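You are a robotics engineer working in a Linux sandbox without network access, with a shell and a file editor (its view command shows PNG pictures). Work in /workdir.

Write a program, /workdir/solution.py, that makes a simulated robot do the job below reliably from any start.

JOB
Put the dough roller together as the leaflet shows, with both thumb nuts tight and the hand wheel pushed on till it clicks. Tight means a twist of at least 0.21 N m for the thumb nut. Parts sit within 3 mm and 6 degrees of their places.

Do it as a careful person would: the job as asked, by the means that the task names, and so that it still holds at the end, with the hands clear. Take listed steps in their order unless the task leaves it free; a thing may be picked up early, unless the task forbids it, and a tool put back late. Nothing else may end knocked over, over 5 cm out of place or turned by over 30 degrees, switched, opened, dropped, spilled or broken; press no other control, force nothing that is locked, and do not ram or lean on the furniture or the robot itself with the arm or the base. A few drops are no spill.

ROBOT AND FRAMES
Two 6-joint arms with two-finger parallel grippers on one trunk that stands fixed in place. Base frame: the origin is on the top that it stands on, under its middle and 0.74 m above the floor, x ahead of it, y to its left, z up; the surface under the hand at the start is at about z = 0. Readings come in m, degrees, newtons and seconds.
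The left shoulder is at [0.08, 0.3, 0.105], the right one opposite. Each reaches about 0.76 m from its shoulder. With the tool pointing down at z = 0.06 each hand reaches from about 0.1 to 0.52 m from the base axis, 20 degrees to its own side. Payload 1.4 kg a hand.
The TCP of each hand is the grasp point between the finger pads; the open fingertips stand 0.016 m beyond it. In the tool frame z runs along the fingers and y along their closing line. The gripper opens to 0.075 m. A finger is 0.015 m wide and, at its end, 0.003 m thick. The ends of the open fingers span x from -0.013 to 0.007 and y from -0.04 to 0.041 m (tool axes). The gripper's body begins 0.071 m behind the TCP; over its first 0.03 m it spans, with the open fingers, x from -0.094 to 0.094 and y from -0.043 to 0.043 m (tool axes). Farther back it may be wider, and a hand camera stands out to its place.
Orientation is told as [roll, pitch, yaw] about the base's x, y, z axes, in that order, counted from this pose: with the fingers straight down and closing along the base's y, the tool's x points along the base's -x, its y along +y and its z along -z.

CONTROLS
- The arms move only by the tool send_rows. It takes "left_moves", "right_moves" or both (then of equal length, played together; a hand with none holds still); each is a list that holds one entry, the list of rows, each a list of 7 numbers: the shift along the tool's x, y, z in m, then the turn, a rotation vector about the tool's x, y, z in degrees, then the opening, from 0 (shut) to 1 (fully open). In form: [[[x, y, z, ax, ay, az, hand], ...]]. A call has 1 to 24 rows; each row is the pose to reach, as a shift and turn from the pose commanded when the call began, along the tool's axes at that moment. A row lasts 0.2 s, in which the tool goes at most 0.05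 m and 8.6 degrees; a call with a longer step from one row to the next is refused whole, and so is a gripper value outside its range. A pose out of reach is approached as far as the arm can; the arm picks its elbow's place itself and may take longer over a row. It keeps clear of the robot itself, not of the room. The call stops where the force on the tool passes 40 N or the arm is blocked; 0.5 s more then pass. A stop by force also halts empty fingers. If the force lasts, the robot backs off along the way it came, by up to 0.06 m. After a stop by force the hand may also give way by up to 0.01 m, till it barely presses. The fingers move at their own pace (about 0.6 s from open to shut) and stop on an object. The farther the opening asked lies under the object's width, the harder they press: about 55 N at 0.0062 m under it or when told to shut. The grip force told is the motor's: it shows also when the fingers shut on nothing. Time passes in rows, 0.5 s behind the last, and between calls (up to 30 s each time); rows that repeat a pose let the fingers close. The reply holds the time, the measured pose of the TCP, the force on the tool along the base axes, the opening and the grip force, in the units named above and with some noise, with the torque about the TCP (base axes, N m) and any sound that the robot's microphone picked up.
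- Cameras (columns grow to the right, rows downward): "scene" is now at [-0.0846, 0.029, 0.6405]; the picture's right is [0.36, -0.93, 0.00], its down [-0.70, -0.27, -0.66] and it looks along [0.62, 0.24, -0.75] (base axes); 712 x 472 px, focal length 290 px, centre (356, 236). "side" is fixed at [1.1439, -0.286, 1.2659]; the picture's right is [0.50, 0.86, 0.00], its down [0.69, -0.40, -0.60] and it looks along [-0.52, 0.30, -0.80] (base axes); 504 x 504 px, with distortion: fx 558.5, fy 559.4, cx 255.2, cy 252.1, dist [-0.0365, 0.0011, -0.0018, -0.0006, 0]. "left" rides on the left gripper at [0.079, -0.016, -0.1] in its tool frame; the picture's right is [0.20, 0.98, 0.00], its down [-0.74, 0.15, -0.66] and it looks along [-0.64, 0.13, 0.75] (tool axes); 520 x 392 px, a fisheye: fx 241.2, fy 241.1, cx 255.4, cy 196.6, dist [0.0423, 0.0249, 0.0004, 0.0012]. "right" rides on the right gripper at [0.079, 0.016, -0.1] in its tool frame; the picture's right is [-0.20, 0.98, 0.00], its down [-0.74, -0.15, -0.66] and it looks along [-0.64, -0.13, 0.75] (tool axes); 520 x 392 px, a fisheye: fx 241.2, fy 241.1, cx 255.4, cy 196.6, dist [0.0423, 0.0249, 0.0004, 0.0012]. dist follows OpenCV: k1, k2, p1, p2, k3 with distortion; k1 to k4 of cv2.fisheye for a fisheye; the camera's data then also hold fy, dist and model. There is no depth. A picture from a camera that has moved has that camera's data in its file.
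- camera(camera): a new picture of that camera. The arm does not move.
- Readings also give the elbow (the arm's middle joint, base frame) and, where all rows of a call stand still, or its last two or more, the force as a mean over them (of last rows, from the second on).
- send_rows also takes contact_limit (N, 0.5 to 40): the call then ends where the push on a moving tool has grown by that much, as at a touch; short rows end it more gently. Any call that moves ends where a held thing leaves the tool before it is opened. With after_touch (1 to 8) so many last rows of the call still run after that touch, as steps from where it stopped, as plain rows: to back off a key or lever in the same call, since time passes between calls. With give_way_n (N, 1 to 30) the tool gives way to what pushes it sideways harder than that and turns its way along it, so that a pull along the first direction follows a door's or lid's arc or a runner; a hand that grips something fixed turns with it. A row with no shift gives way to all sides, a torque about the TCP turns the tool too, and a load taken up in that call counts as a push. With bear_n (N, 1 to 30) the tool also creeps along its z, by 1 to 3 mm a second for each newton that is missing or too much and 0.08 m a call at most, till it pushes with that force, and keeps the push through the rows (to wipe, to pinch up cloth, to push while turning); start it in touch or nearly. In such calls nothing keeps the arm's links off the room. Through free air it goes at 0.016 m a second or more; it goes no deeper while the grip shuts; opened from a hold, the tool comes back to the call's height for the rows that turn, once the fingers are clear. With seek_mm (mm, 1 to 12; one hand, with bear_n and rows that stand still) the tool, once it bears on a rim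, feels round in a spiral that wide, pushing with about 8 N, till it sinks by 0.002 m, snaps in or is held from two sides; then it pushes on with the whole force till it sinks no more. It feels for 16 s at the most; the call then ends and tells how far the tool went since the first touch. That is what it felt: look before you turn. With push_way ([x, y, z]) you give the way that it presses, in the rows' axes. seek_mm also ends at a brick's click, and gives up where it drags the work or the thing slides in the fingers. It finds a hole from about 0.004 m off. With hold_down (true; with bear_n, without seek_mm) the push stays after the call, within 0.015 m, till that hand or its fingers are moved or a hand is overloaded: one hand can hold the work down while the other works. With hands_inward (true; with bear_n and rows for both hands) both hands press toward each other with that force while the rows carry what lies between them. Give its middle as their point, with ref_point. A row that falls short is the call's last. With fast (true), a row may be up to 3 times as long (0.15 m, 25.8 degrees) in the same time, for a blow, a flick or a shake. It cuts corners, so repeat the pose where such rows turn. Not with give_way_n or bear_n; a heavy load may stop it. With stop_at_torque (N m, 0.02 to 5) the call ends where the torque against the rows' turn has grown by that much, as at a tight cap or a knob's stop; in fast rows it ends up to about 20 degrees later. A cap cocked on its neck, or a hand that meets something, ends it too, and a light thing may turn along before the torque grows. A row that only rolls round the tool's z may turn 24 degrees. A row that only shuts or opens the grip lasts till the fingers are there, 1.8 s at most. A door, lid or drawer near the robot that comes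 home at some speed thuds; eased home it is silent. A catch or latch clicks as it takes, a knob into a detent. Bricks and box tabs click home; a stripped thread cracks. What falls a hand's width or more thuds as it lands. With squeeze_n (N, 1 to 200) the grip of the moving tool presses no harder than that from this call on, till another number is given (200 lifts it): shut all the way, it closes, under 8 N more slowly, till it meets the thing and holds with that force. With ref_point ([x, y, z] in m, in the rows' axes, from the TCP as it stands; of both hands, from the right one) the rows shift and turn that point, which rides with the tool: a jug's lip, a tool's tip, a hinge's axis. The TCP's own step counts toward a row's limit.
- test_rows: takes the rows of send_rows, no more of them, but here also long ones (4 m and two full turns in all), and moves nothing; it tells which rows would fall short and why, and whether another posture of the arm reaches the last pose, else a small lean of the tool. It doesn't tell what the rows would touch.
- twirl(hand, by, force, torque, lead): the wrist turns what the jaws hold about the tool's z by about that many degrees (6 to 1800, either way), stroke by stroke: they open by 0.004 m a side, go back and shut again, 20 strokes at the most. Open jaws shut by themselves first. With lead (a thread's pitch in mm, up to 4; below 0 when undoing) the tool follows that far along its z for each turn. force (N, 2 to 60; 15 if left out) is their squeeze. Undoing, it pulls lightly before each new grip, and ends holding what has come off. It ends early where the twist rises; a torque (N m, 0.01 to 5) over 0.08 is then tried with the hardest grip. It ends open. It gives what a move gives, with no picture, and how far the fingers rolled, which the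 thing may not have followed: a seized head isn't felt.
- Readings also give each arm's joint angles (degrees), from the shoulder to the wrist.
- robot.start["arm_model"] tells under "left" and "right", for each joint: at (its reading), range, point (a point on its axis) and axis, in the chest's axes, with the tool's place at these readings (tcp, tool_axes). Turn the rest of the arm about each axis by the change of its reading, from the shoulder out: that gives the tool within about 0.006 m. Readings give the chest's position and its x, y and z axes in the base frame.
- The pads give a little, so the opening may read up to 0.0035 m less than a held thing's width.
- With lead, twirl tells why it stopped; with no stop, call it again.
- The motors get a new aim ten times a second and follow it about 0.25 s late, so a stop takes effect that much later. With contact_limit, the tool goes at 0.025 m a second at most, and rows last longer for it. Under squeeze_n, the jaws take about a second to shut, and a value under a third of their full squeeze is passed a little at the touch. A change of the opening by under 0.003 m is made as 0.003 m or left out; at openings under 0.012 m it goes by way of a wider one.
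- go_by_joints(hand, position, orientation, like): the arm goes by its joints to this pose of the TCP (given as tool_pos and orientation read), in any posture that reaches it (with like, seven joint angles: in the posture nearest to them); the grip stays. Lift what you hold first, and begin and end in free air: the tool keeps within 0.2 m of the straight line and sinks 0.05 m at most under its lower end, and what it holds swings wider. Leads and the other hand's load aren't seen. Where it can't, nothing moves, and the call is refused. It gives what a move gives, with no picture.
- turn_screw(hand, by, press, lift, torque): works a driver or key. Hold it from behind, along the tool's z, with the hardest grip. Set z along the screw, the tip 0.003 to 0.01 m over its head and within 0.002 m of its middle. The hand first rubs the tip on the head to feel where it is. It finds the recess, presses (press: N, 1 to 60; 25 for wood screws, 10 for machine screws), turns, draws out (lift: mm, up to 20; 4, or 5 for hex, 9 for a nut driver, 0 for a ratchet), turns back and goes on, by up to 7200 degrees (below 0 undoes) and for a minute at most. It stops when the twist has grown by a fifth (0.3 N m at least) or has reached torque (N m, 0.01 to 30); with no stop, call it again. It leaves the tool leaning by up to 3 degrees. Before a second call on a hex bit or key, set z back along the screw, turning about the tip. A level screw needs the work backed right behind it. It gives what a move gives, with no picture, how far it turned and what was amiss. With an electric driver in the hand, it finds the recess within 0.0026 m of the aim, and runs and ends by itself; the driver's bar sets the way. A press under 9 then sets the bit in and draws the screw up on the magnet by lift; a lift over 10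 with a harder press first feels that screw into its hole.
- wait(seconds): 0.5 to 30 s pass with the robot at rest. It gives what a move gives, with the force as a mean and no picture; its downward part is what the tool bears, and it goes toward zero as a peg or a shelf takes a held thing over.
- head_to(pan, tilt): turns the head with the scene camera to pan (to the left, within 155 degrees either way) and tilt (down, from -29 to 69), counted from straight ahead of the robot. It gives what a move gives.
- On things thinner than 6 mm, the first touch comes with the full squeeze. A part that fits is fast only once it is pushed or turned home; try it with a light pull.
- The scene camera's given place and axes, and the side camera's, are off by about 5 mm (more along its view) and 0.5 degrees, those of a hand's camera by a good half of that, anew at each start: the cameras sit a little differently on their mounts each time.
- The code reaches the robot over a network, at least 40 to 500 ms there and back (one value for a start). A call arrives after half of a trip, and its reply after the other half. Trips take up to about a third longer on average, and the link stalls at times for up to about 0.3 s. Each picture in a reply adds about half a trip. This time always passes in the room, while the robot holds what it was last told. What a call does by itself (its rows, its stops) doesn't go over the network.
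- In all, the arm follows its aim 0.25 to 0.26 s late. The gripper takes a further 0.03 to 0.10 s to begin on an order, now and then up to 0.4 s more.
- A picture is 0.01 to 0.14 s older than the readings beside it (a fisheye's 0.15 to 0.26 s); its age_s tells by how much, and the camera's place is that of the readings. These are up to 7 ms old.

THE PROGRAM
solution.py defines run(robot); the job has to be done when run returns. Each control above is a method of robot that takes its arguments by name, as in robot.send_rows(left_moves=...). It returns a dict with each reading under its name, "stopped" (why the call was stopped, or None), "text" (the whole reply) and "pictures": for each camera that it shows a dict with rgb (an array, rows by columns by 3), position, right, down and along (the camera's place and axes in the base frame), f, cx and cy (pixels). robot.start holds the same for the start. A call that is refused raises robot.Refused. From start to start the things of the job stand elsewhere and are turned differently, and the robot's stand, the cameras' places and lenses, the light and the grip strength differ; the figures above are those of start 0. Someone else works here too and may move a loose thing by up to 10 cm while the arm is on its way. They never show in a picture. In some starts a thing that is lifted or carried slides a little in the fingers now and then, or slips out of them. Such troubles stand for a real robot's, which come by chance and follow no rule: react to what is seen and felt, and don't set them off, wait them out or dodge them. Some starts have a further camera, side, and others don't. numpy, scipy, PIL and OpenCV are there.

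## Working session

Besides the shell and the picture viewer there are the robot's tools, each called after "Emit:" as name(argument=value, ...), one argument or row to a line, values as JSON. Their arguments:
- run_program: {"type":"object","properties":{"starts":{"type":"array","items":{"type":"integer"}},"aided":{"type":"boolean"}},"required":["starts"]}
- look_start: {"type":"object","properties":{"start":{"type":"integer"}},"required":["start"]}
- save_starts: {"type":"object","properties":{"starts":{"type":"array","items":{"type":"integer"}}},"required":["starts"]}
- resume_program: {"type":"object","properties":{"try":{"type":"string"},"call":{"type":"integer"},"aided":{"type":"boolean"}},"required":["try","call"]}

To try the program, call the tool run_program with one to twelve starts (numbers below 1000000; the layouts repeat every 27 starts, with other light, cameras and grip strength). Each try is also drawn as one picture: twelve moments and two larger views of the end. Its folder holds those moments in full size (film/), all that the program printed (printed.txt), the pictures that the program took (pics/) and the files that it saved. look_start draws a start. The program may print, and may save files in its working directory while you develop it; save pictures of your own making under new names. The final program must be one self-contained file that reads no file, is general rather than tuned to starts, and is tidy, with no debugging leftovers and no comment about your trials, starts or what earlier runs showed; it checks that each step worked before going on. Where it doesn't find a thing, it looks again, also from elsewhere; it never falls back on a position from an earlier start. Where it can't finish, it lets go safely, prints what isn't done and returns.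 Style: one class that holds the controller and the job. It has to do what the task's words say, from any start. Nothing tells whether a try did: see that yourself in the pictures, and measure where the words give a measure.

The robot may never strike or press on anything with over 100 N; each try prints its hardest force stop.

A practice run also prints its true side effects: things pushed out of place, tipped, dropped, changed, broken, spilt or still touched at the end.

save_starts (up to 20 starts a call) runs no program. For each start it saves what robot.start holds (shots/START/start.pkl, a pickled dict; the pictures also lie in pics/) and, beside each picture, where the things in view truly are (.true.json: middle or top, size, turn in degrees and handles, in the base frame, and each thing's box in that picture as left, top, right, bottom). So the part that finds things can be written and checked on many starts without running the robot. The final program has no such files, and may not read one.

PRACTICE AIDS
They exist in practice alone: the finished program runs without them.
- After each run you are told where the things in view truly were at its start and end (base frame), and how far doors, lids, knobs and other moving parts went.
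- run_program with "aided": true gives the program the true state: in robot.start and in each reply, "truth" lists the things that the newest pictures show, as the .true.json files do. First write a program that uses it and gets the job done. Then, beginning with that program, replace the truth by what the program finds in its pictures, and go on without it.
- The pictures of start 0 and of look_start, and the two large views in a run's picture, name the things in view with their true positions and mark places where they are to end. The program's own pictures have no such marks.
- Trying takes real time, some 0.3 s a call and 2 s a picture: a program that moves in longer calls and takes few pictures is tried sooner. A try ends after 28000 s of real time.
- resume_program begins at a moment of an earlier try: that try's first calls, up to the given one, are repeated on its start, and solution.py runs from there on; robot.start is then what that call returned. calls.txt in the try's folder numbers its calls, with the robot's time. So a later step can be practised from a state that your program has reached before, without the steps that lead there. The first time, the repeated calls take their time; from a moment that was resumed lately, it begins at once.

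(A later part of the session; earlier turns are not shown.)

View /workdir/tmp/a.png

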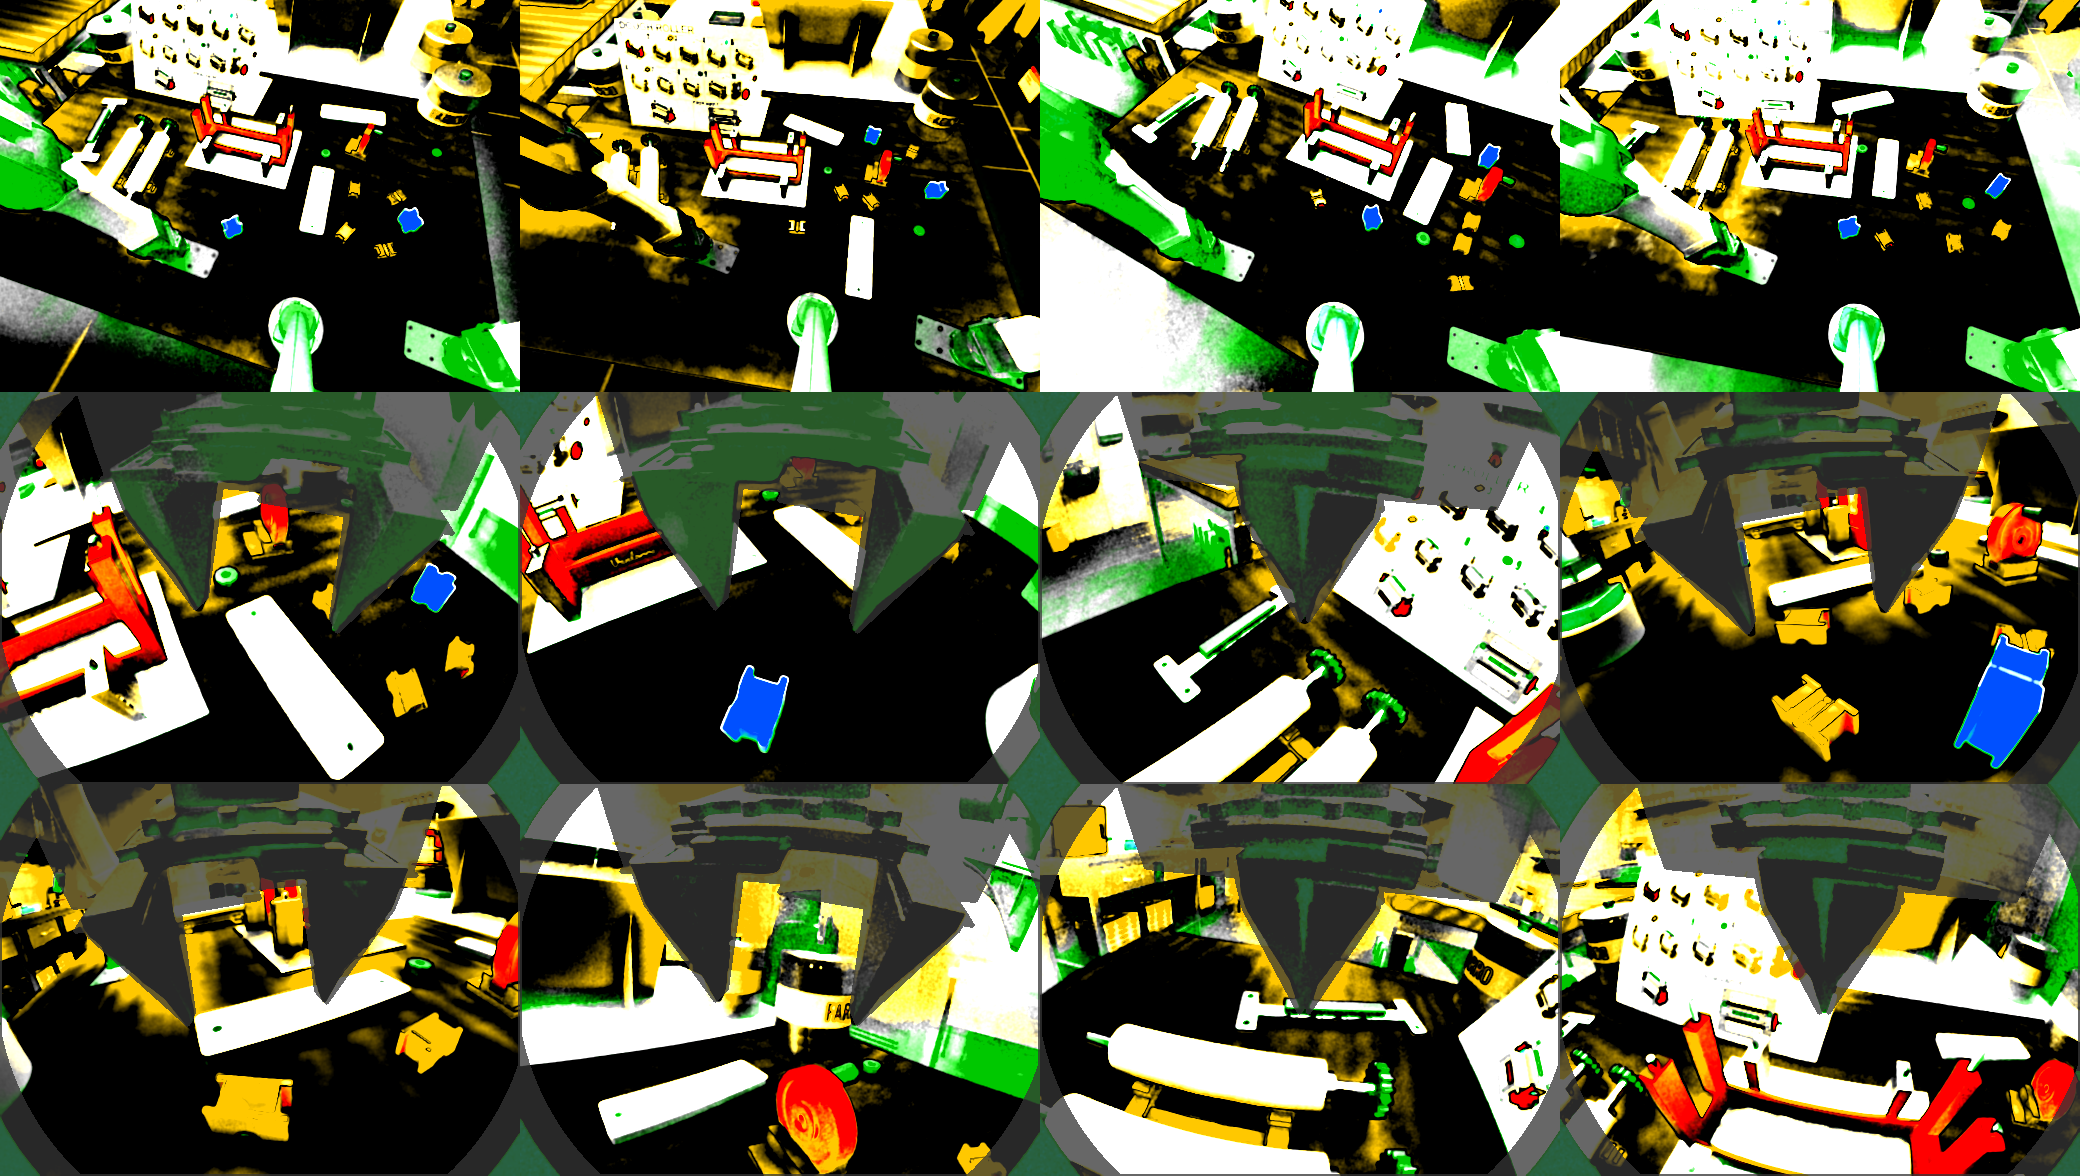

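```bash
cd /workdir; ls; ls src dev tmp | head -100; wc -l src/*.py
```

```text
dev
pics
runs
shots
solution.py
src
start0
tmp
dev:
arm0.py
base.py
crop.py
e1.py
e2.py
e3.py
e4.py
lib.py
mframe.py
mont.py
mparts.py
mscene.py
top.py
vis.py

src:
a_geom.py
b_shape.py
c_models.py
d_vision.py

tmp:
a.png
b.png
ba.py
fing.pkl
frame.pkl
frames.pkl
lay0.png
lay1.png
sheet0.png
sheet1.png
sheet2.png
t1.py
t10.py
t11.py
t12.py
t13.py
t14.py
t15.py
t16.py
t2.py
t3.py
t4.py
t5.py
t6.py
t7.py
t8.py
t9.py
  135 src/a_geom.py
  131 src/b_shape.py
   72 src/c_models.py
  198 src/d_vision.py
  536 total
```

```bash
cd /workdir; cat src/a_geom.py src/b_shape.py src/c_models.py
```

```text
"""Puts the dough roller together as its leaflet shows.

Every part is found by fitting its edge model to a picture. The hand's camera sees the held
part and the frame together, so a part is lined up by sight and then let down by feel.
Lengths are in metres and angles in radians, except in the models, which are in millimetres.
"""
from itertools import product
from types import SimpleNamespace as Record

import cv2
import numpy as np
from scipy.spatial.transform import Rotation

rad, norm = np.radians, np.linalg.norm
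X, Y, Z = AXES = np.eye(3)
DOWN = np.diag([-1.0, 1.0, -1.0])


# ---------------------------------------------------------------- poses

def unit(v):
    return v / (norm(v, axis=-1, keepdims=True) + 1e-12)


def rot(vector):
    return Rotation.from_rotvec(np.array(vector, float)).as_matrix()


def rotvec(R):
    return Rotation.from_matrix(np.array(R, float)).as_rotvec()


def pose(R=AXES, p=(0, 0, 0)):
    T = np.zeros(np.broadcast_shapes(np.shape(R)[:-2], np.shape(p)[:-1]) + (4, 4))
    T[..., :3, :3], T[..., :3, 3], T[..., 3, 3] = R, p, 1
    return T


def shift(p):
    return pose(AXES, p)


def planar(x, y, yaw, z=0.0):
    return pose(rot(np.multiply.outer(yaw, Z)), np.stack(np.broadcast_arrays(x, y, z), -1))


def inv(T):
    R = np.swapaxes(T[..., :3, :3], -1, -2)
    return pose(R, -(R @ T[..., :3, 3:])[..., 0])


def apply(T, P):
    return np.asarray(P) @ np.swapaxes(T[..., :3, :3], -1, -2) + (T[..., None, :3, 3] if T.ndim > 2 else T[:3, 3])


def twist(d):
    return pose(rot(d[3:]), d[:3])


def gap(A, B):
    """The shift and turn from pose A to pose B, along the outer axes."""
    return np.concatenate([B[..., :3, 3] - A[..., :3, 3],
                           rotvec(B[..., :3, :3] @ np.swapaxes(A[..., :3, :3], -1, -2))], -1)


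def between(A, B, count):
    d = np.outer(np.arange(1, count + 1) / count, gap(A, B))
    return pose(rot(d[:, 3:]) @ A[:3, :3], A[:3, 3] + d[:, :3])


def yaw_of(T):
    return np.arctan2(T[..., 1, 0] - T[..., 0, 1], T[..., 0, 0] + T[..., 1, 1])


def wrap(angle, period=2 * np.pi):
    return (angle + period / 2) % period - period / 2


# ---------------------------------------------------------------- the arm's kinematics
# Joints: heading, shoulder, elbow, wrist pitch, wrist yaw, roll. `side` is 1 on the left, -1 on the right.

UPPER, FORE, CRANK, WRIST = 0.264, np.hypot(0.245, 0.06), np.arctan2(0.06, 0.245), 0.074
SHOULDER = np.array([0.02, 0.105])
TOOL = np.array([0.044, 0.0, 0.1663])
LOW, HIGH = rad([-148, -88, 2, -88, -88, -118]), rad([148, 118, 175, 88, 88, 118])


def arm_base(side):
    return np.array([0.06, 0.3 * side, 0.0])


def forward(side, q):
    """The tool's pose, a point on each joint's axis, and these axes."""
    q = np.asarray(q, float)
    zero = 0 * q[..., 0]
    out = np.stack([np.cos(q[..., 0]), np.sin(q[..., 0]), zero], -1)
    across = np.cross(Z, out)
    pitch = np.cumsum(q[..., 1:4], -1)[..., None]
    points = [arm_base(side) + 0 * out, arm_base(side) + SHOULDER[0] * out + SHOULDER[1] * Z]
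    for length, angle in zip((UPPER, FORE, WRIST), np.moveaxis(pitch, -2, 0) - np.reshape([0, CRANK, 0], (3,) + (1,) * q.ndim)):
        link = np.sin(angle) * out + np.cos(angle) * Z
        points.append(points[-1] + length * link)
    hinge = np.cross(link, across)
    yaw, roll = q[..., 4:5], q[..., 5:6]
    z = np.cos(yaw) * link + np.sin(yaw) * across
    x = np.sin(roll) * np.cross(hinge, z) - np.cos(roll) * hinge
    R = np.stack([x, np.cross(z, x), z], -1)
    return (pose(R, points[-1] + R @ TOOL), np.stack(points + points[-1:], -2),
            np.stack([Z + 0 * out, across, across, across, hinge, z], -2))


def jacobian(side, q, point=None):
    T, points, axes = forward(side, q)
    return np.vstack([np.cross(axes, (T[:3, 3] if point is None else point) - points).T, axes.T])


def inverse(side, T):
    """Joint angles for tool poses; NaN beyond the arm's length."""
    x, z = T[..., :3, 0], T[..., :3, 2]
    w = T[..., :3, 3] - T[..., :3, :3] @ TOOL - arm_base(side)
    heading = np.arctan2(w[..., 1], w[..., 0])
    out = unit(w * [1, 1, 0])
    across = np.cross(Z, out)
    pitch = np.pi - np.arctan2((z * out).sum(-1), -z[..., 2])
    hinge = -np.cos(pitch)[..., None] * out + np.sin(pitch)[..., None] * Z
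    roll = np.arctan2((x * np.cross(hinge, z)).sum(-1), -(x * hinge).sum(-1))
    r = (w * out).sum(-1) - SHOULDER[0] - WRIST * np.sin(pitch)
    h = w[..., 2] - SHOULDER[1] - WRIST * np.cos(pitch)
    cos = (r * r + h * h - UPPER ** 2 - FORE ** 2) / (2 * UPPER * FORE)
    bend = np.arccos(np.where(np.abs(cos) <= 1, cos, np.nan))
    shoulder = np.arctan2(r, h) - np.arctan2(FORE * np.sin(bend), UPPER + FORE * np.cos(bend))
    return np.stack([heading, shoulder, bend + CRANK, wrap(pitch - shoulder - bend - CRANK),
                     np.arcsin(np.clip((z * across).sum(-1), -1, 1)), roll], -1)


# ---------------------------------------------------------------- solids and their edges

PLAIN, WHITE, RED, BLUE, BLACK, BRASS = range(6)


def box(x0, x1, y0, y1, z0, z1, tint=PLAIN, fillet=0.0, weight=1.0):
    a, b = np.array([x0, y0, z0]) / 1e3, np.array([x1, y1, z1]) / 1e3
    return Record(mid=(a + b) / 2, half=np.abs(b - a) / 2, axis=None, tint=tint, fillet=fillet / 1e3,
                  weight=weight, cut=False)


def rod(axis, u, v, radius, low, high, tint=PLAIN, weight=1.0, cut=False):
    """A cylinder along a coordinate axis; u and v are its other two coordinates."""
    return Record(mid=np.insert([u / 1e3, v / 1e3], axis, (low + high) / 2e3),
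                  half=np.insert([radius / 1e3] * 2, axis, abs(high - low) / 2e3),
                  axis=axis, tint=tint, fillet=0.0, weight=weight, cut=cut)


def clearance(solid, P):
    """Signed distance of points from a solid."""
    d = np.abs(P - solid.mid)
    if solid.axis is None:
        d = d - solid.half
    else:
        k, i, j = solid.axis, (solid.axis + 1) % 3, (solid.axis + 2) % 3
        d = np.stack([d[..., k] - solid.half[k], np.hypot(d[..., i], d[..., j]) - solid.half[i]], -1)
    return norm(np.maximum(d, 0), axis=-1) + np.minimum(d.max(-1), 0)


def distance(shape, P):
    d = np.min([clearance(s, P) for s in shape.solids], 0)
    for s in shape.cuts:
        d = np.maximum(d, -clearance(s, P))
    return d


def edge_samples(solid, step):
    """Rows of place, tangent, the two faces' normals, rounding radius, flank (of a rod) and weight."""
    mid, half, fillet, rows = solid.mid, solid.half, solid.fillet, []

    def spread(length):
        count = max(2, round(length / step))
        return (2 * np.arange(count)[:, None] + 1) / count - 1

    def add(P, tangent, first, second, radius, flank):
        rows.append(np.hstack([np.broadcast_to(a, (len(P), np.shape(a)[-1]))
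                               for a in (P, tangent, first, second, [radius, flank, solid.weight])]))

    for k in range(3) if solid.axis is None else [solid.axis]:
        e, u, v = np.roll(AXES, -k, 0)
        along = mid + spread(2 * half[k]) * (half[k] - fillet) * e
        for a in (-1, 1):
            if solid.axis is None:
                for b in (-1, 1):
                    add(along + (a * u + b * v) * (half - fillet), e, a * u, b * v, fillet, 0)
                continue
            radius = half @ u
            angle = np.pi * spread(max(2 * np.pi * radius, 10 * step))
            out = np.cos(angle) * u + np.sin(angle) * v
            add(mid + a * half * e + radius * out, np.cross(e, out), a * e, -out if solid.cut else out, 0, 0)
            if not solid.cut:
                add(along, e, u, v, radius, a)
    return np.vstack(rows)


def shape_of(parts, step=0.002):
    """A model: its solids, and points on the edges that remain when they are joined."""
    shape = Record(solids=[s for s in parts if not s.cut], cuts=[s for s in parts if s.cut], step=step, outlines={})
    rows = np.vstack([edge_samples(s, step) for s in parts if s.weight])
    first, second, radius, flank = rows[:, 6:9], rows[:, 9:12], rows[:, 12:13], rows[:, 13]
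    corner = rows[:, :3] + radius * (first + second)
    filled = [distance(shape, corner + 1.5e-4 * (a * first + b * second)) < 0 for a, b in product((-1, 1), repeat=2)]
    rows = rows[(flank != 0) | filled[0] & (np.sum(filled, 0) % 2 == 1)]
    shape.P, shape.tangent, shape.first, shape.second = (rows[:, k:k + 3] for k in (0, 3, 6, 9))
    shape.radius, shape.flank, shape.weight = rows[:, 12:].T
    shape.mid = np.array([s.mid for s in shape.solids])
    shape.half = np.array([s.half - 0.4 * s.fillet - 1e-4 for s in shape.solids])
    shape.round = np.array([(np.arange(3) != s.axis) & (s.axis is not None) for s in shape.solids])
    shape.tint = np.array([s.tint for s in shape.solids])
    low, high = (shape.mid - shape.half).min(0), (shape.mid + shape.half).max(0)
    shape.centre, shape.extent = (low + high) / 2, (high - low) / 2
    return shape


def ray_hits(shape, eye, rays):
    """How far along each ray (in its own length) it enters each solid; inf where it misses."""
    start, rays = eye - shape.mid, np.where(np.abs(rays) < 1e-9, 1e-9, rays)
    near, far = -np.inf, np.inf
    for k in range(3):
        middle, width = -start[:, k] / rays[:, k:k + 1], shape.half[:, k] / np.abs(rays[:, k:k + 1])
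        near, far = np.maximum(near, middle - width), np.minimum(far, middle + width)
    rods = shape.round.any(1)
    if rods.any():
        plane, start = shape.round[rods], start[rods]
        a, b = rays ** 2 @ plane.T, rays @ (start * plane).T
        square = b * b - a * ((start ** 2 * plane).sum(1) - (shape.half[rods] * plane).max(1) ** 2)
        root = np.sqrt(np.maximum(square, 0))
        near[:, rods] = np.where(square > 0, np.maximum(near[:, rods], (-b - root) / a), np.inf)
        far[:, rods] = np.minimum(far[:, rods], (root - b) / a)
    return np.where((near < far) & (far > 0), near, np.inf)


def seen_edges(shape, eye):
    """The edge points that the shape itself doesn't hide: index, place, outward direction."""
    sight = shape.P - eye
    faces = (shape.first * sight).sum(1) < 0, (shape.second * sight).sum(1) < 0
    out, ridge = unit(np.cross(shape.tangent, sight)), unit(shape.first + shape.second)
    out *= np.where(shape.flank != 0, shape.flank, np.sign((out * ridge).sum(1) + 1e-12))[:, None]
    rim = (faces[0] != faces[1]) | (shape.flank != 0)
    P = shape.P + shape.radius[:, None] * np.where(rim[:, None], out, ridge)
    index = np.flatnonzero(faces[0] | rim)
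    rays = P[index] - eye
    index = index[ray_hits(shape, eye, rays).min(1) > 1 - 6e-4 / norm(rays, axis=1)]
    return index, P[index], out[index]


def outline(shape, eye, count=80):
    """Points where a coloured solid ends, seen from about there: place, outward direction, tint."""
    direction, level = np.round(4 * unit(eye - shape.centre)), round(2 * np.log2(norm(eye - shape.centre)))
    key = (*direction, level)
    if key not in shape.outlines:
        eye = shape.centre + unit(direction + 0.01) * 2 ** (level / 2)
        index, P, out = seen_edges(shape, eye)
        hits = [ray_hits(shape, eye, P + way * 0.002 * out - eye) for way in (-1, 1)]
        inner, outer = (np.where(np.isfinite(h.min(1)), shape.tint[h.argmin(1)], PLAIN) for h in hits)
        share = norm(np.cross(shape.tangent[index], unit(P - eye)), axis=1) * (inner != PLAIN) * (inner != outer)
        pick = np.searchsorted(np.cumsum(share), (np.arange(count) + 0.5) / count * share.sum())
        shape.outlines[key] = np.column_stack([P, out, inner])[pick] if len(P) else np.zeros((count, 7))
    return shape.outlines[key]


# ---------------------------------------------------------------- the things, in millimetres
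# Each is modelled as it sits in the roller: x away from the robot, y along the rollers to the gears, z up.

CHEEK, STUD, PLATE_X, PLATE_Y = 116.0, 28.3, 68.0, 80.5
SLOT_FLOOR, POST_TOP, STUD_TOP, PIN_TOP, REST_TOP, REST_PIN_TOP = 46.6, 135.7, 159.1, 145.1, 75.4, 86.8
BRASS_HEIGHT, BLUE_HEIGHT, BRIDGE_PLATE = 20.4, 48.5, 6.0


def frame_solids():
    solids = [box(-104, 104, -140, 140, 0, 4, WHITE)]
    for s in (-1, 1):
        solids += [box(-39.3, 39.3, s * 108, s * 124, 4, SLOT_FLOOR, RED, 0.7),
                   box(s * 34.7, s * 39.6, -108, 108, 4, 36.6, RED, 0.5),
                   rod(2, STUD, s * CHEEK, 3.9, POST_TOP, STUD_TOP), rod(2, -STUD, s * CHEEK, 3, POST_TOP, PIN_TOP)]
        for r in (-1, 1):
            solids += [box(r * 16, r * 39.3, s * 108, s * 124, SLOT_FLOOR, POST_TOP, RED, 0.7),
                       box(r * 48, r * 88.2, s * 72.9, s * 88.2, 4, REST_TOP, PLAIN, 0.6),
                       rod(2, r * PLATE_X, s * PLATE_Y, 3, REST_TOP, REST_PIN_TOP)]
    return solids


def block_solids(height, tint, grooves):
    return ([box(-15, 15, -9, 9, 0, height, tint, 0.3)]
            + [box(-21, 21, s * 9, s * 13, 0, height, tint, 0.3) for s in (-1, 1)]
            + [rod(1, 0, z, 6.8, -13, 13, cut=True) for z in grooves])


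def roller_solids(stub):
    return [rod(1, 0, 0, 22, -95, 95, WHITE), rod(1, 0, 0, 12.6, -102, 102), rod(1, 0, 0, 5.5, -stub, 138),
            rod(1, 0, 0, 24, 138, 147, BLACK, 0.05)]


def bridge_solids():
    solids = [box(-11.3, 11.3, -103.7, 103.7, 5, 6, WHITE), box(-10.9, 10.9, -69.5, 69.5, 6, 19.5, BLACK, 0.7)]
    for s in (-1, 1):
        solids += [box(-40.7, 40.7, s * 103.7, s * 128.3, 5, 6, WHITE), box(-40.7, 40.7, s * 103.7, s * 128.3, 0, 4.5, weight=0)]
        solids += [rod(2, r * STUD, s * CHEEK, 4.8, 5, 6, cut=True) for r in (-1, 1)]
    return solids


SHAPES = {
    "frame": shape_of(frame_solids()),
    "bearing": shape_of(block_solids(BRASS_HEIGHT, BRASS, [BRASS_HEIGHT]), 0.001),
    "cap": shape_of(block_solids(BRASS_HEIGHT, BRASS, [0]), 0.001),
    "block": shape_of(block_solids(BLUE_HEIGHT, BLUE, [0, BLUE_HEIGHT]), 0.001),
    "drive roller": shape_of(roller_solids(156)),
    "upper roller": shape_of(roller_solids(132)),
    "bridge": shape_of(bridge_solids(), 0.0015),
    "nut": shape_of([rod(2, 0, 0, 14.5, 0, 10.5, BLACK), rod(2, 0, 0, 4, 0, 10.5, cut=True)], 0.001),
    "plate": shape_of([box(-27.8, 27.8, -96.3, 96.3, 0, 10, WHITE, 0.3)]
                      + [rod(2, 0, s * PLATE_Y, 4.2, 0, 10, cut=True) for s in (-1, 1)], 0.0015),
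    "wheel": shape_of([rod(1, 0, 0, 42, -8, 8, RED), rod(1, 0, 0, 15.5, -9, 9, RED), rod(1, 0, 0, 7.7, -9, 9, cut=True),
                       rod(1, 0, 33, 8, -37, -8, BLACK)] + [rod(1, 0, 0, 34.3, s * 7, s * 8, cut=True) for s in (-1, 1)], 0.0015),
    "leaflet": shape_of([box(0, 2, -210, 210, 0, 240, WHITE)], 0.006),
}

# How each thing stands at the start, above its place on the table.
RESTS = {kind: np.eye(4) for kind in SHAPES} | {
    "drive roller": shift(0.035 * Z), "upper roller": shift(0.035 * Z), "wheel": shift(0.05 * Z),
    "leaflet": pose(rot(rad(30) * Y))}

# The left hand's camera in the tool frame, and its fingers' outlines from their inner faces. The right is mirrored.
MOUNT = pose(Rotation.from_matrix([[0.20282, -0.73845, -0.64308], [0.97922, 0.15315, 0.13296],
                                   [0.0003, -0.65669, 0.75416]]).as_matrix(), [0.07905, -0.0161, -0.1001])
FINGERS = np.array([
    [[5.6, 24.3, -68.0], [7.1, 22.7, -49.3], [7.1, 7.1, -12.4], [7.3, 2.5, 12.9],
     [-4.0, 0.3, 15.3], [-19.7, 0.5, -2.1], [-45.7, 2.0, -33.2], [-80.0, 2.0, -68.0]],
    [[6.6, -25.0, -61.5], [6.8, -24.9, -54.4], [6.6, -7.4, -12.3], [7.1, -2.8, 11.7],
     [-3.0, 0.2, 14.4], [-20.8, -0.3, -2.9], [-51.7, -1.9, -46.6], [-80.0, -2.0, -68.0]]]) / 1e3
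FULL_OPENING = 0.075
```

```bash
cd /workdir; cat src/d_vision.py; cat dev/lib.py
```

```text
# ---------------------------------------------------------------- pictures

def ramp(value, zero, one):
    return np.clip((value - zero) / (one - zero), 0, 1)


def view_of(picture):
    """A picture made ready for fitting: its lens, its colours, and where it is usable."""
    rgb = picture["rgb"].astype(np.float32)
    axes = np.array([picture["right"], picture["down"], picture["along"]], float).T
    view = Record(pose=pose(rot(rotvec(axes)), picture["position"]), fisheye=picture.get("model") == "fisheye",
                  focal=np.array([picture["f"], picture.get("fy", picture["f"])]),
                  centre=np.array([picture["cx"], picture["cy"]]), dist=picture.get("dist"), rgb=picture["rgb"])
    view.colour = cv2.GaussianBlur(rgb @ np.float32([[1 / 3, 1.2, 0.5], [1 / 3, -1.2, 0.5], [1 / 3, 0, -1]]), (0, 0), 0.6)
    view.free = np.zeros(rgb.shape[:2], np.uint8)
    view.free[2:-2, 2:-2] = 1
    if view.fisheye:
        view.free[norm(np.indices(rgb.shape[:2]).T - view.centre[::-1], axis=-1).T > 268] = 0
    r, g, b = np.moveaxis(np.log(cv2.GaussianBlur(rgb, (0, 0), 0.8) + 25), -1, 0)
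    light, red, yellow = (r + g + b) / 3, 1.6 * (r - g), 1.2 * ((r + g) / 2 - b)
    wood = np.float32((red > 0.22) & (red < 0.8) & (yellow > 0.25) & (yellow < 1.0) & (view.free > 0))
    wide = [cv2.GaussianBlur(cv2.resize(wood * a, None, fx=0.25, fy=0.25, interpolation=cv2.INTER_AREA), (0, 0), 6)
            + 0.01 * np.median(a[wood > 0] if wood.any() else a) for a in (light, red, yellow, 1 + 0 * light)]
    table = [cv2.resize(a / wide[3], rgb.shape[1::-1]) for a in wide[:3]]
    light, hue = light - table[0], (red + yellow) / (table[1] + table[2])
    view.tints = np.zeros((6,) + rgb.shape[:2], np.float32)
    view.tints[WHITE] = ramp(hue, 0.7, 0.45) * ramp(hue, -0.5, -0.25) * ramp(light, -0.25, 0.0)
    view.tints[RED] = ramp(red - table[1], 0.2, 0.45) * ramp(red - yellow, 0.1, 0.3)
    view.tints[BLUE] = ramp(yellow, 0.1, -0.15)
    view.tints[BLACK] = ramp(hue, 0.75, 0.5) * ramp(yellow, -0.2, -0.05) * ramp(light, 0.0, -0.2)
    odd = np.maximum(ramp(yellow - table[2], 0.12, 0.35), ramp(light, 0.1, 0.25)) * ramp(hue, 0.25, 0.45)
    view.tints[BRASS] = odd * (1 - view.tints[RED] * ramp(light, -0.9, -0.6))
    return view


def project(view, P):
    """Pixels of points in the camera's frame."""
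    if not view.fisheye:
        return P[..., :2] / np.maximum(P[..., 2:], 1e-3) * view.focal + view.centre
    off = np.hypot(P[..., 0], P[..., 1]) + 1e-12
    angle = np.minimum(np.arctan2(off, P[..., 2]), 1.4)
    bent = angle * np.polyval([*view.dist[::-1], 1], angle * angle)
    return P[..., :2] * (bent / off)[..., None] * view.focal + view.centre


def sample(image, pixels):
    flat = pixels.astype(np.float32).reshape(len(pixels), -1, 2)
    return cv2.remap(image, flat, None, cv2.INTER_LINEAR).reshape(pixels.shape[:-1] + image.shape[2:])


def finger_lines(side, width):
    return (FINGERS + np.array([[Y], [-Y]]) * width / 2) * [1, side, 1]


def hide_hand(view, side, width, mount):
    """Marks the fingers and the gripper's body as unusable."""
    body = np.array([[8, -62, -68], [8, 0, -68], [8, 62, -68], [8, 62, -110], [8, -62, -110]]) / 1e3
    back = np.array([[6, 0, 0], [-90, 0, 0]]) / 1e3
    for corners in (*finger_lines(side, width), body, *(line[0] + np.vstack([back, back * [1, 0, 0] - [0, line[0, 1], 0]])
                                                        for line in finger_lines(side, width))):
        share = np.linspace(0, 1, 5)[:, None, None]
        P = (corners * share + np.roll(corners, 1, 0) * (1 - share))[::-1].swapaxes(0, 1)[::-1].reshape(-1, 3)
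        pixels = np.int32(project(view, apply(inv(mount), P)).round())
        hull = cv2.convexHull(pixels)
        cv2.fillPoly(view.free, [hull], 0)
        cv2.polylines(view.free, [hull], True, 0, 4)


def edges_in(view, shape, T, others=()):
    """The visible edge points of a shape at pose T; `others` are (shape, pose) that may hide them. Camera frame."""
    index, P, _ = seen_edges(shape, inv(T)[:3, 3])
    rays = apply(T, P)
    keep = np.flatnonzero(sample(view.free, project(view, rays)) > 0) if len(P) else index
    for other, where in others:
        back = inv(where)
        keep = keep[ray_hits(other, back[:3, 3], rays[keep] @ back[:3, :3].T).min(1) > 0.997]
    return P[keep], shape.tangent[index[keep]] * shape.step, shape.weight[index[keep]]


def match(view, pixels, normals, reach):
    """The offset along each normal to the likeliest edge in the picture, and how clear that edge is."""
    step = 0.5 if reach < 4 else 1.0
    across = np.arange(-reach - 1.5 * step - 0.5, reach + 1.5 * step + 0.51, step)
    along = np.multiply.outer([-1.0, 0, 1], normals[:, ::-1] * [1, -1]).swapaxes(0, 1)
    strip = sample(view.colour, pixels[:, None, None] + across[:, None, None] * normals[:, None, None] + along[:, None]).mean(2)
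    k = round(1 / step)
    slope = norm(strip[:, k:] - strip[:, :-k], axis=-1) / (strip[..., 0].mean(1, keepdims=True) + 25)
    across = (across[k:] + across[:-k]) / 2
    peak = (slope[:, 1:-1] >= slope[:, 2:]) & (slope[:, 1:-1] > slope[:, :-2])
    best = (peak * np.sqrt(np.minimum(slope[:, 1:-1], 0.2)) * np.exp(-(across[1:-1] / reach) ** 2)).argmax(1) + 1
    rows = np.arange(len(best))
    a, b, c = (slope[rows, best + k] for k in (-1, 0, 1))
    offset = across[best] + step * np.clip(0.5 * (a - c) / (a - 2 * b + c - 1e-9), -0.5, 0.5)
    return offset, ramp(b, 0.015, 0.075) * peak[rows, best - 1] * (sample(view.free, pixels + offset[:, None] * normals) > 0)


def align(view, edges, T, prior, spread, reaches):
    """Moves pose T till the edge points lie on the picture's edges. `spread` is the prior's covariance."""
    P, tangent, weight = edges
    if len(P) < 8:
        return Record(pose=T, quality=0.0, support=0.0, information=np.zeros((6, 6)))
    stiffness = np.linalg.inv(spread)
    for reach in reaches:
        Q = apply(T, P)
        pixels = project(view, Q)
        run = (project(view, Q + 0.01 * tangent @ T[:3, :3].T) - pixels) * 100
        normals = unit(run)[:, ::-1] * [1, -1]
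        offset, clear = match(view, pixels, normals, reach)
        share = weight * np.minimum(1, norm(run, axis=1) / 2)
        slope = np.stack([((project(view, Q + 1e-5 * e) - pixels) * normals).sum(1) * 1e5 for e in T[:3, :3].T], 1)
        J = np.hstack([slope, np.cross(P, slope)])
        back, d = gap(np.eye(4), inv(T) @ prior), np.zeros(6)
        for scale in (0.6, 0.6, 0.25, 0.25, 0.25):
            trust = share * clear / (1 + ((offset - J @ d) / max(0.5, reach * scale)) ** 2) ** 2
            information = (J.T * trust) @ J
            d = np.linalg.solve(information + stiffness, J.T @ (trust * offset) + stiffness @ back)
        T = T @ twist(d)
    support = (share * clear * (np.abs(offset - J @ d) < 0.8)).sum()
    return Record(pose=T, quality=support / share.sum(), support=support, information=information)


def fit(view, shape, T, spread, others=(), prior=None):
    prior = T if prior is None else prior
    for reaches in ((4, 3, 3), (2, 2, 1.5)):
        found = align(view, edges_in(view, shape, T, others), T, prior, spread, reaches)
        T = found.pose
    return found


def agreement(view, shape, poses, depth):
    """For each pose (camera frame), how well the colours change across the shape's outline."""
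    eyes = inv(poses)[:, :3, 3] - shape.centre
    _, first, group = np.unique(np.round(np.column_stack([4 * unit(eyes), 2 * np.log2(norm(eyes, axis=1))])),
                                axis=0, return_index=True, return_inverse=True)
    marks = np.float32([outline(shape, eye + shape.centre) for eye in eyes[first]])[group]
    poses, stack, score, usable = np.float32(poses), view.tints.reshape(6, -1), 0, True
    height, width = view.free.shape
    for way in (-1, 1):
        pixels = project(view, apply(poses, marks[..., :3] + way * depth * marks[..., 3:6]))
        cell = np.int32(np.clip(pixels[..., 1] + 0.5, 0, height - 1)) * width + np.int32(np.clip(pixels[..., 0] + 0.5, 0, width - 1))
        score, usable = score - way * stack[marks[..., 6].astype(int), cell], usable & (view.free.ravel()[cell] > 0)
    return (score * usable).sum(1) / np.maximum(usable.sum(1), 0.6 * usable.shape[1])


def climb(view, shape, poses, spread, rounds=5, count=300):
    """A random search round these poses (camera frame), narrowing as it goes. Gives the best and its score."""
    random, root = np.random.default_rng(0), np.linalg.cholesky(spread + 1e-14 * np.eye(6))
    pixel = norm(apply(poses[0], shape.centre)) / view.focal[0]
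    reach = np.sqrt(np.diag(spread)[:3].max() + np.diag(spread)[3:].max() * shape.extent.max() ** 2 / 2)
    for k in range(rounds):
        steps = random.normal(size=(count, 6)) @ root.T * 0.55 ** k
        poses = np.concatenate([poses, poses[np.arange(count) % len(poses)] @ pose(rot(steps[:, 3:]), steps[:, :3])])
        score = agreement(view, shape, poses, float(np.clip(reach * 0.55 ** k / 2, 1.5 * pixel, 0.008)))
        poses = poses[np.argsort(-score)[:8]]
    return poses[0], score.max()


def variance(*sigma):
    """A pose's covariance from its spread: three lengths in mm, three angles in degrees."""
    return np.diag(np.r_[np.array(sigma[:3]) / 1e3, rad(sigma[3:])] ** 2)


def spot(view, kind, centre, radius, count):
    """Looks for things of a kind that stand on the table round `centre`. Gives fits in the base frame, best first."""
    shape, rest, eye = SHAPES[kind], RESTS[kind], inv(view.pose)
    size = norm(shape.extent[:2])
    step = float(np.clip(size / 6, 0.005, 0.012))
    grid = np.stack(np.meshgrid(*[np.arange(-radius, radius + step, step)] * 2), -1).reshape(-1, 2) + centre[:2]
    main = max(shape.solids, key=lambda s: (s.tint != PLAIN) * s.half.prod() * (norm(s.mid[:2]) < 0.02))
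    pixels = project(view, apply(eye, np.column_stack([grid, 0 * grid[:, 0] + apply(rest, main.mid)[2]])))[:, None]
    grid = grid[(sample(view.tints[main.tint], pixels) * sample(view.free, pixels))[:, 0] > 0.3] if kind != "leaflet" else grid
    period = {"nut": 0.1, "bearing": np.pi, "cap": np.pi, "block": np.pi, "plate": np.pi, "bridge": np.pi}.get(kind, 2 * np.pi)
    yaws = np.arange(-period / 2, period / 2, min(1.6 * step / size, 0.5))
    if not len(grid):
        return []
    random = np.random.default_rng(0)
    pick = random.permutation(len(grid) * len(yaws))[:24000]
    spots = np.column_stack([grid[pick // len(yaws)], yaws[pick % len(yaws)]])
    poses = eye @ planar(*spots.T) @ rest
    score = np.concatenate([agreement(view, shape, poses[k:k + 3000], min(0.8 * step, 0.008)) for k in range(0, len(poses), 3000)])
    turn = np.degrees(yaws[1] - yaws[0]) if len(yaws) > 1 else 0.1
    level = np.kron(np.eye(2), rest[:3, :3].T)
    found = []
    while len(found) < count and score.max() > 0.15:
        close = norm(spots[:, :2] - spots[score.argmax(), :2], axis=1) < max(0.03, 0.4 * size)
        tries, left = [], np.where(close, score, -1)
        while len(tries) < 3 and left.max() > 0.7 * score.max():
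            best = left.argmax()
            T, colour = climb(view, shape, poses[best:best + 1], level @ variance(*[step * 1e3] * 2, 1.5, 0, 0, turn) @ level.T, 4, 150)
            tries.append(fit(view, shape, T, level @ variance(5, 5, 2, 0.5, 0.5, 8) @ level.T))
            tries[-1].colour = colour
            left[np.abs(wrap(spots[:, 2] - spots[best, 2], period)) < 0.6] = -1
        found.append(max(tries, key=lambda f: f.quality + f.colour))
        found[-1].pose = view.pose @ found[-1].pose
        score[close] = -1
    return sorted(found, key=lambda f: -f.quality - f.colour)


import glob,json,pickle,sys,time
for _f in sorted(glob.glob('/workdir/src/*.py')): exec(compile(open(_f).read(),_f,'exec'))
np.set_printoptions(suppress=True,linewidth=170,precision=4)
def picture(path):
    d=json.load(open(path+'.json')); d['rgb']=cv2.imread(path+'.png')[...,::-1].copy(); return d
def sheet(ims,cols,out,gamma=1):
    h=max(i.shape[0] for i in ims);w=max(i.shape[1] for i in ims);rows=-(-len(ims)//cols)
    W=np.zeros((rows*h,cols*w,3),np.uint8)
    for k,im in enumerate(ims): W[k//cols*h:k//cols*h+im.shape[0],k%cols*w:k%cols*w+im.shape[1]]=im
    cv2.imwrite(out,(255*(W[...,::-1]/255.)**gamma).astype(np.uint8))
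COLS=[(0,255,0),(0,255,255),(255,0,255),(255,255,0)]
def draw(view,items,sc=2,crop=None,occ=True):
    "items: (shape, pose in camera frame)"
    im=cv2.resize(view.rgb,None,fx=sc,fy=sc,interpolation=cv2.INTER_CUBIC);im=(255*(im/255.)**.8).astype(np.uint8);us=[]
    for k,(sh,T) in enumerate(items):
        P=edges_in(view,sh,T,[it for j,it in enumerate(items) if j!=k] if occ else ())[0]
        if not len(P): us.append(np.zeros((0,2)));continue
        uv=project(view,apply(T,P));us.append(uv)
        for u in (uv+.5)*sc-.5: cv2.circle(im,(int(round(u[0])),int(round(u[1]))),0 if sc<4 else 1,COLS[k%4],-1)
    if crop is not None and len(us[0]):
        lo=np.maximum((us[0].min(0)-crop)*sc,0).astype(int);hi=((us[0].max(0)+crop)*sc).astype(int);im=im[lo[1]:hi[1],lo[0]:hi[0]]
    return im[::-1,::-1].copy() if view.fisheye else im
def tintim(v):
    C=np.array([[0,0,0],[255,255,255],[255,0,0],[0,80,255],[0,200,0],[255,200,0]]);im=np.clip(np.tensordot(v.tints,C,(0,0)),0,255).astype(np.uint8);im[v.free==0]//=4;im[v.free==0]+=40
    return im[::-1,::-1].copy() if v.fisheye else im
def scenes(st): return [f[:-4] for f in sorted(glob.glob(glob.glob(f'/workdir/runs/00[789]_start{st}/pics')[0]+'/*scene.png'))]
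```

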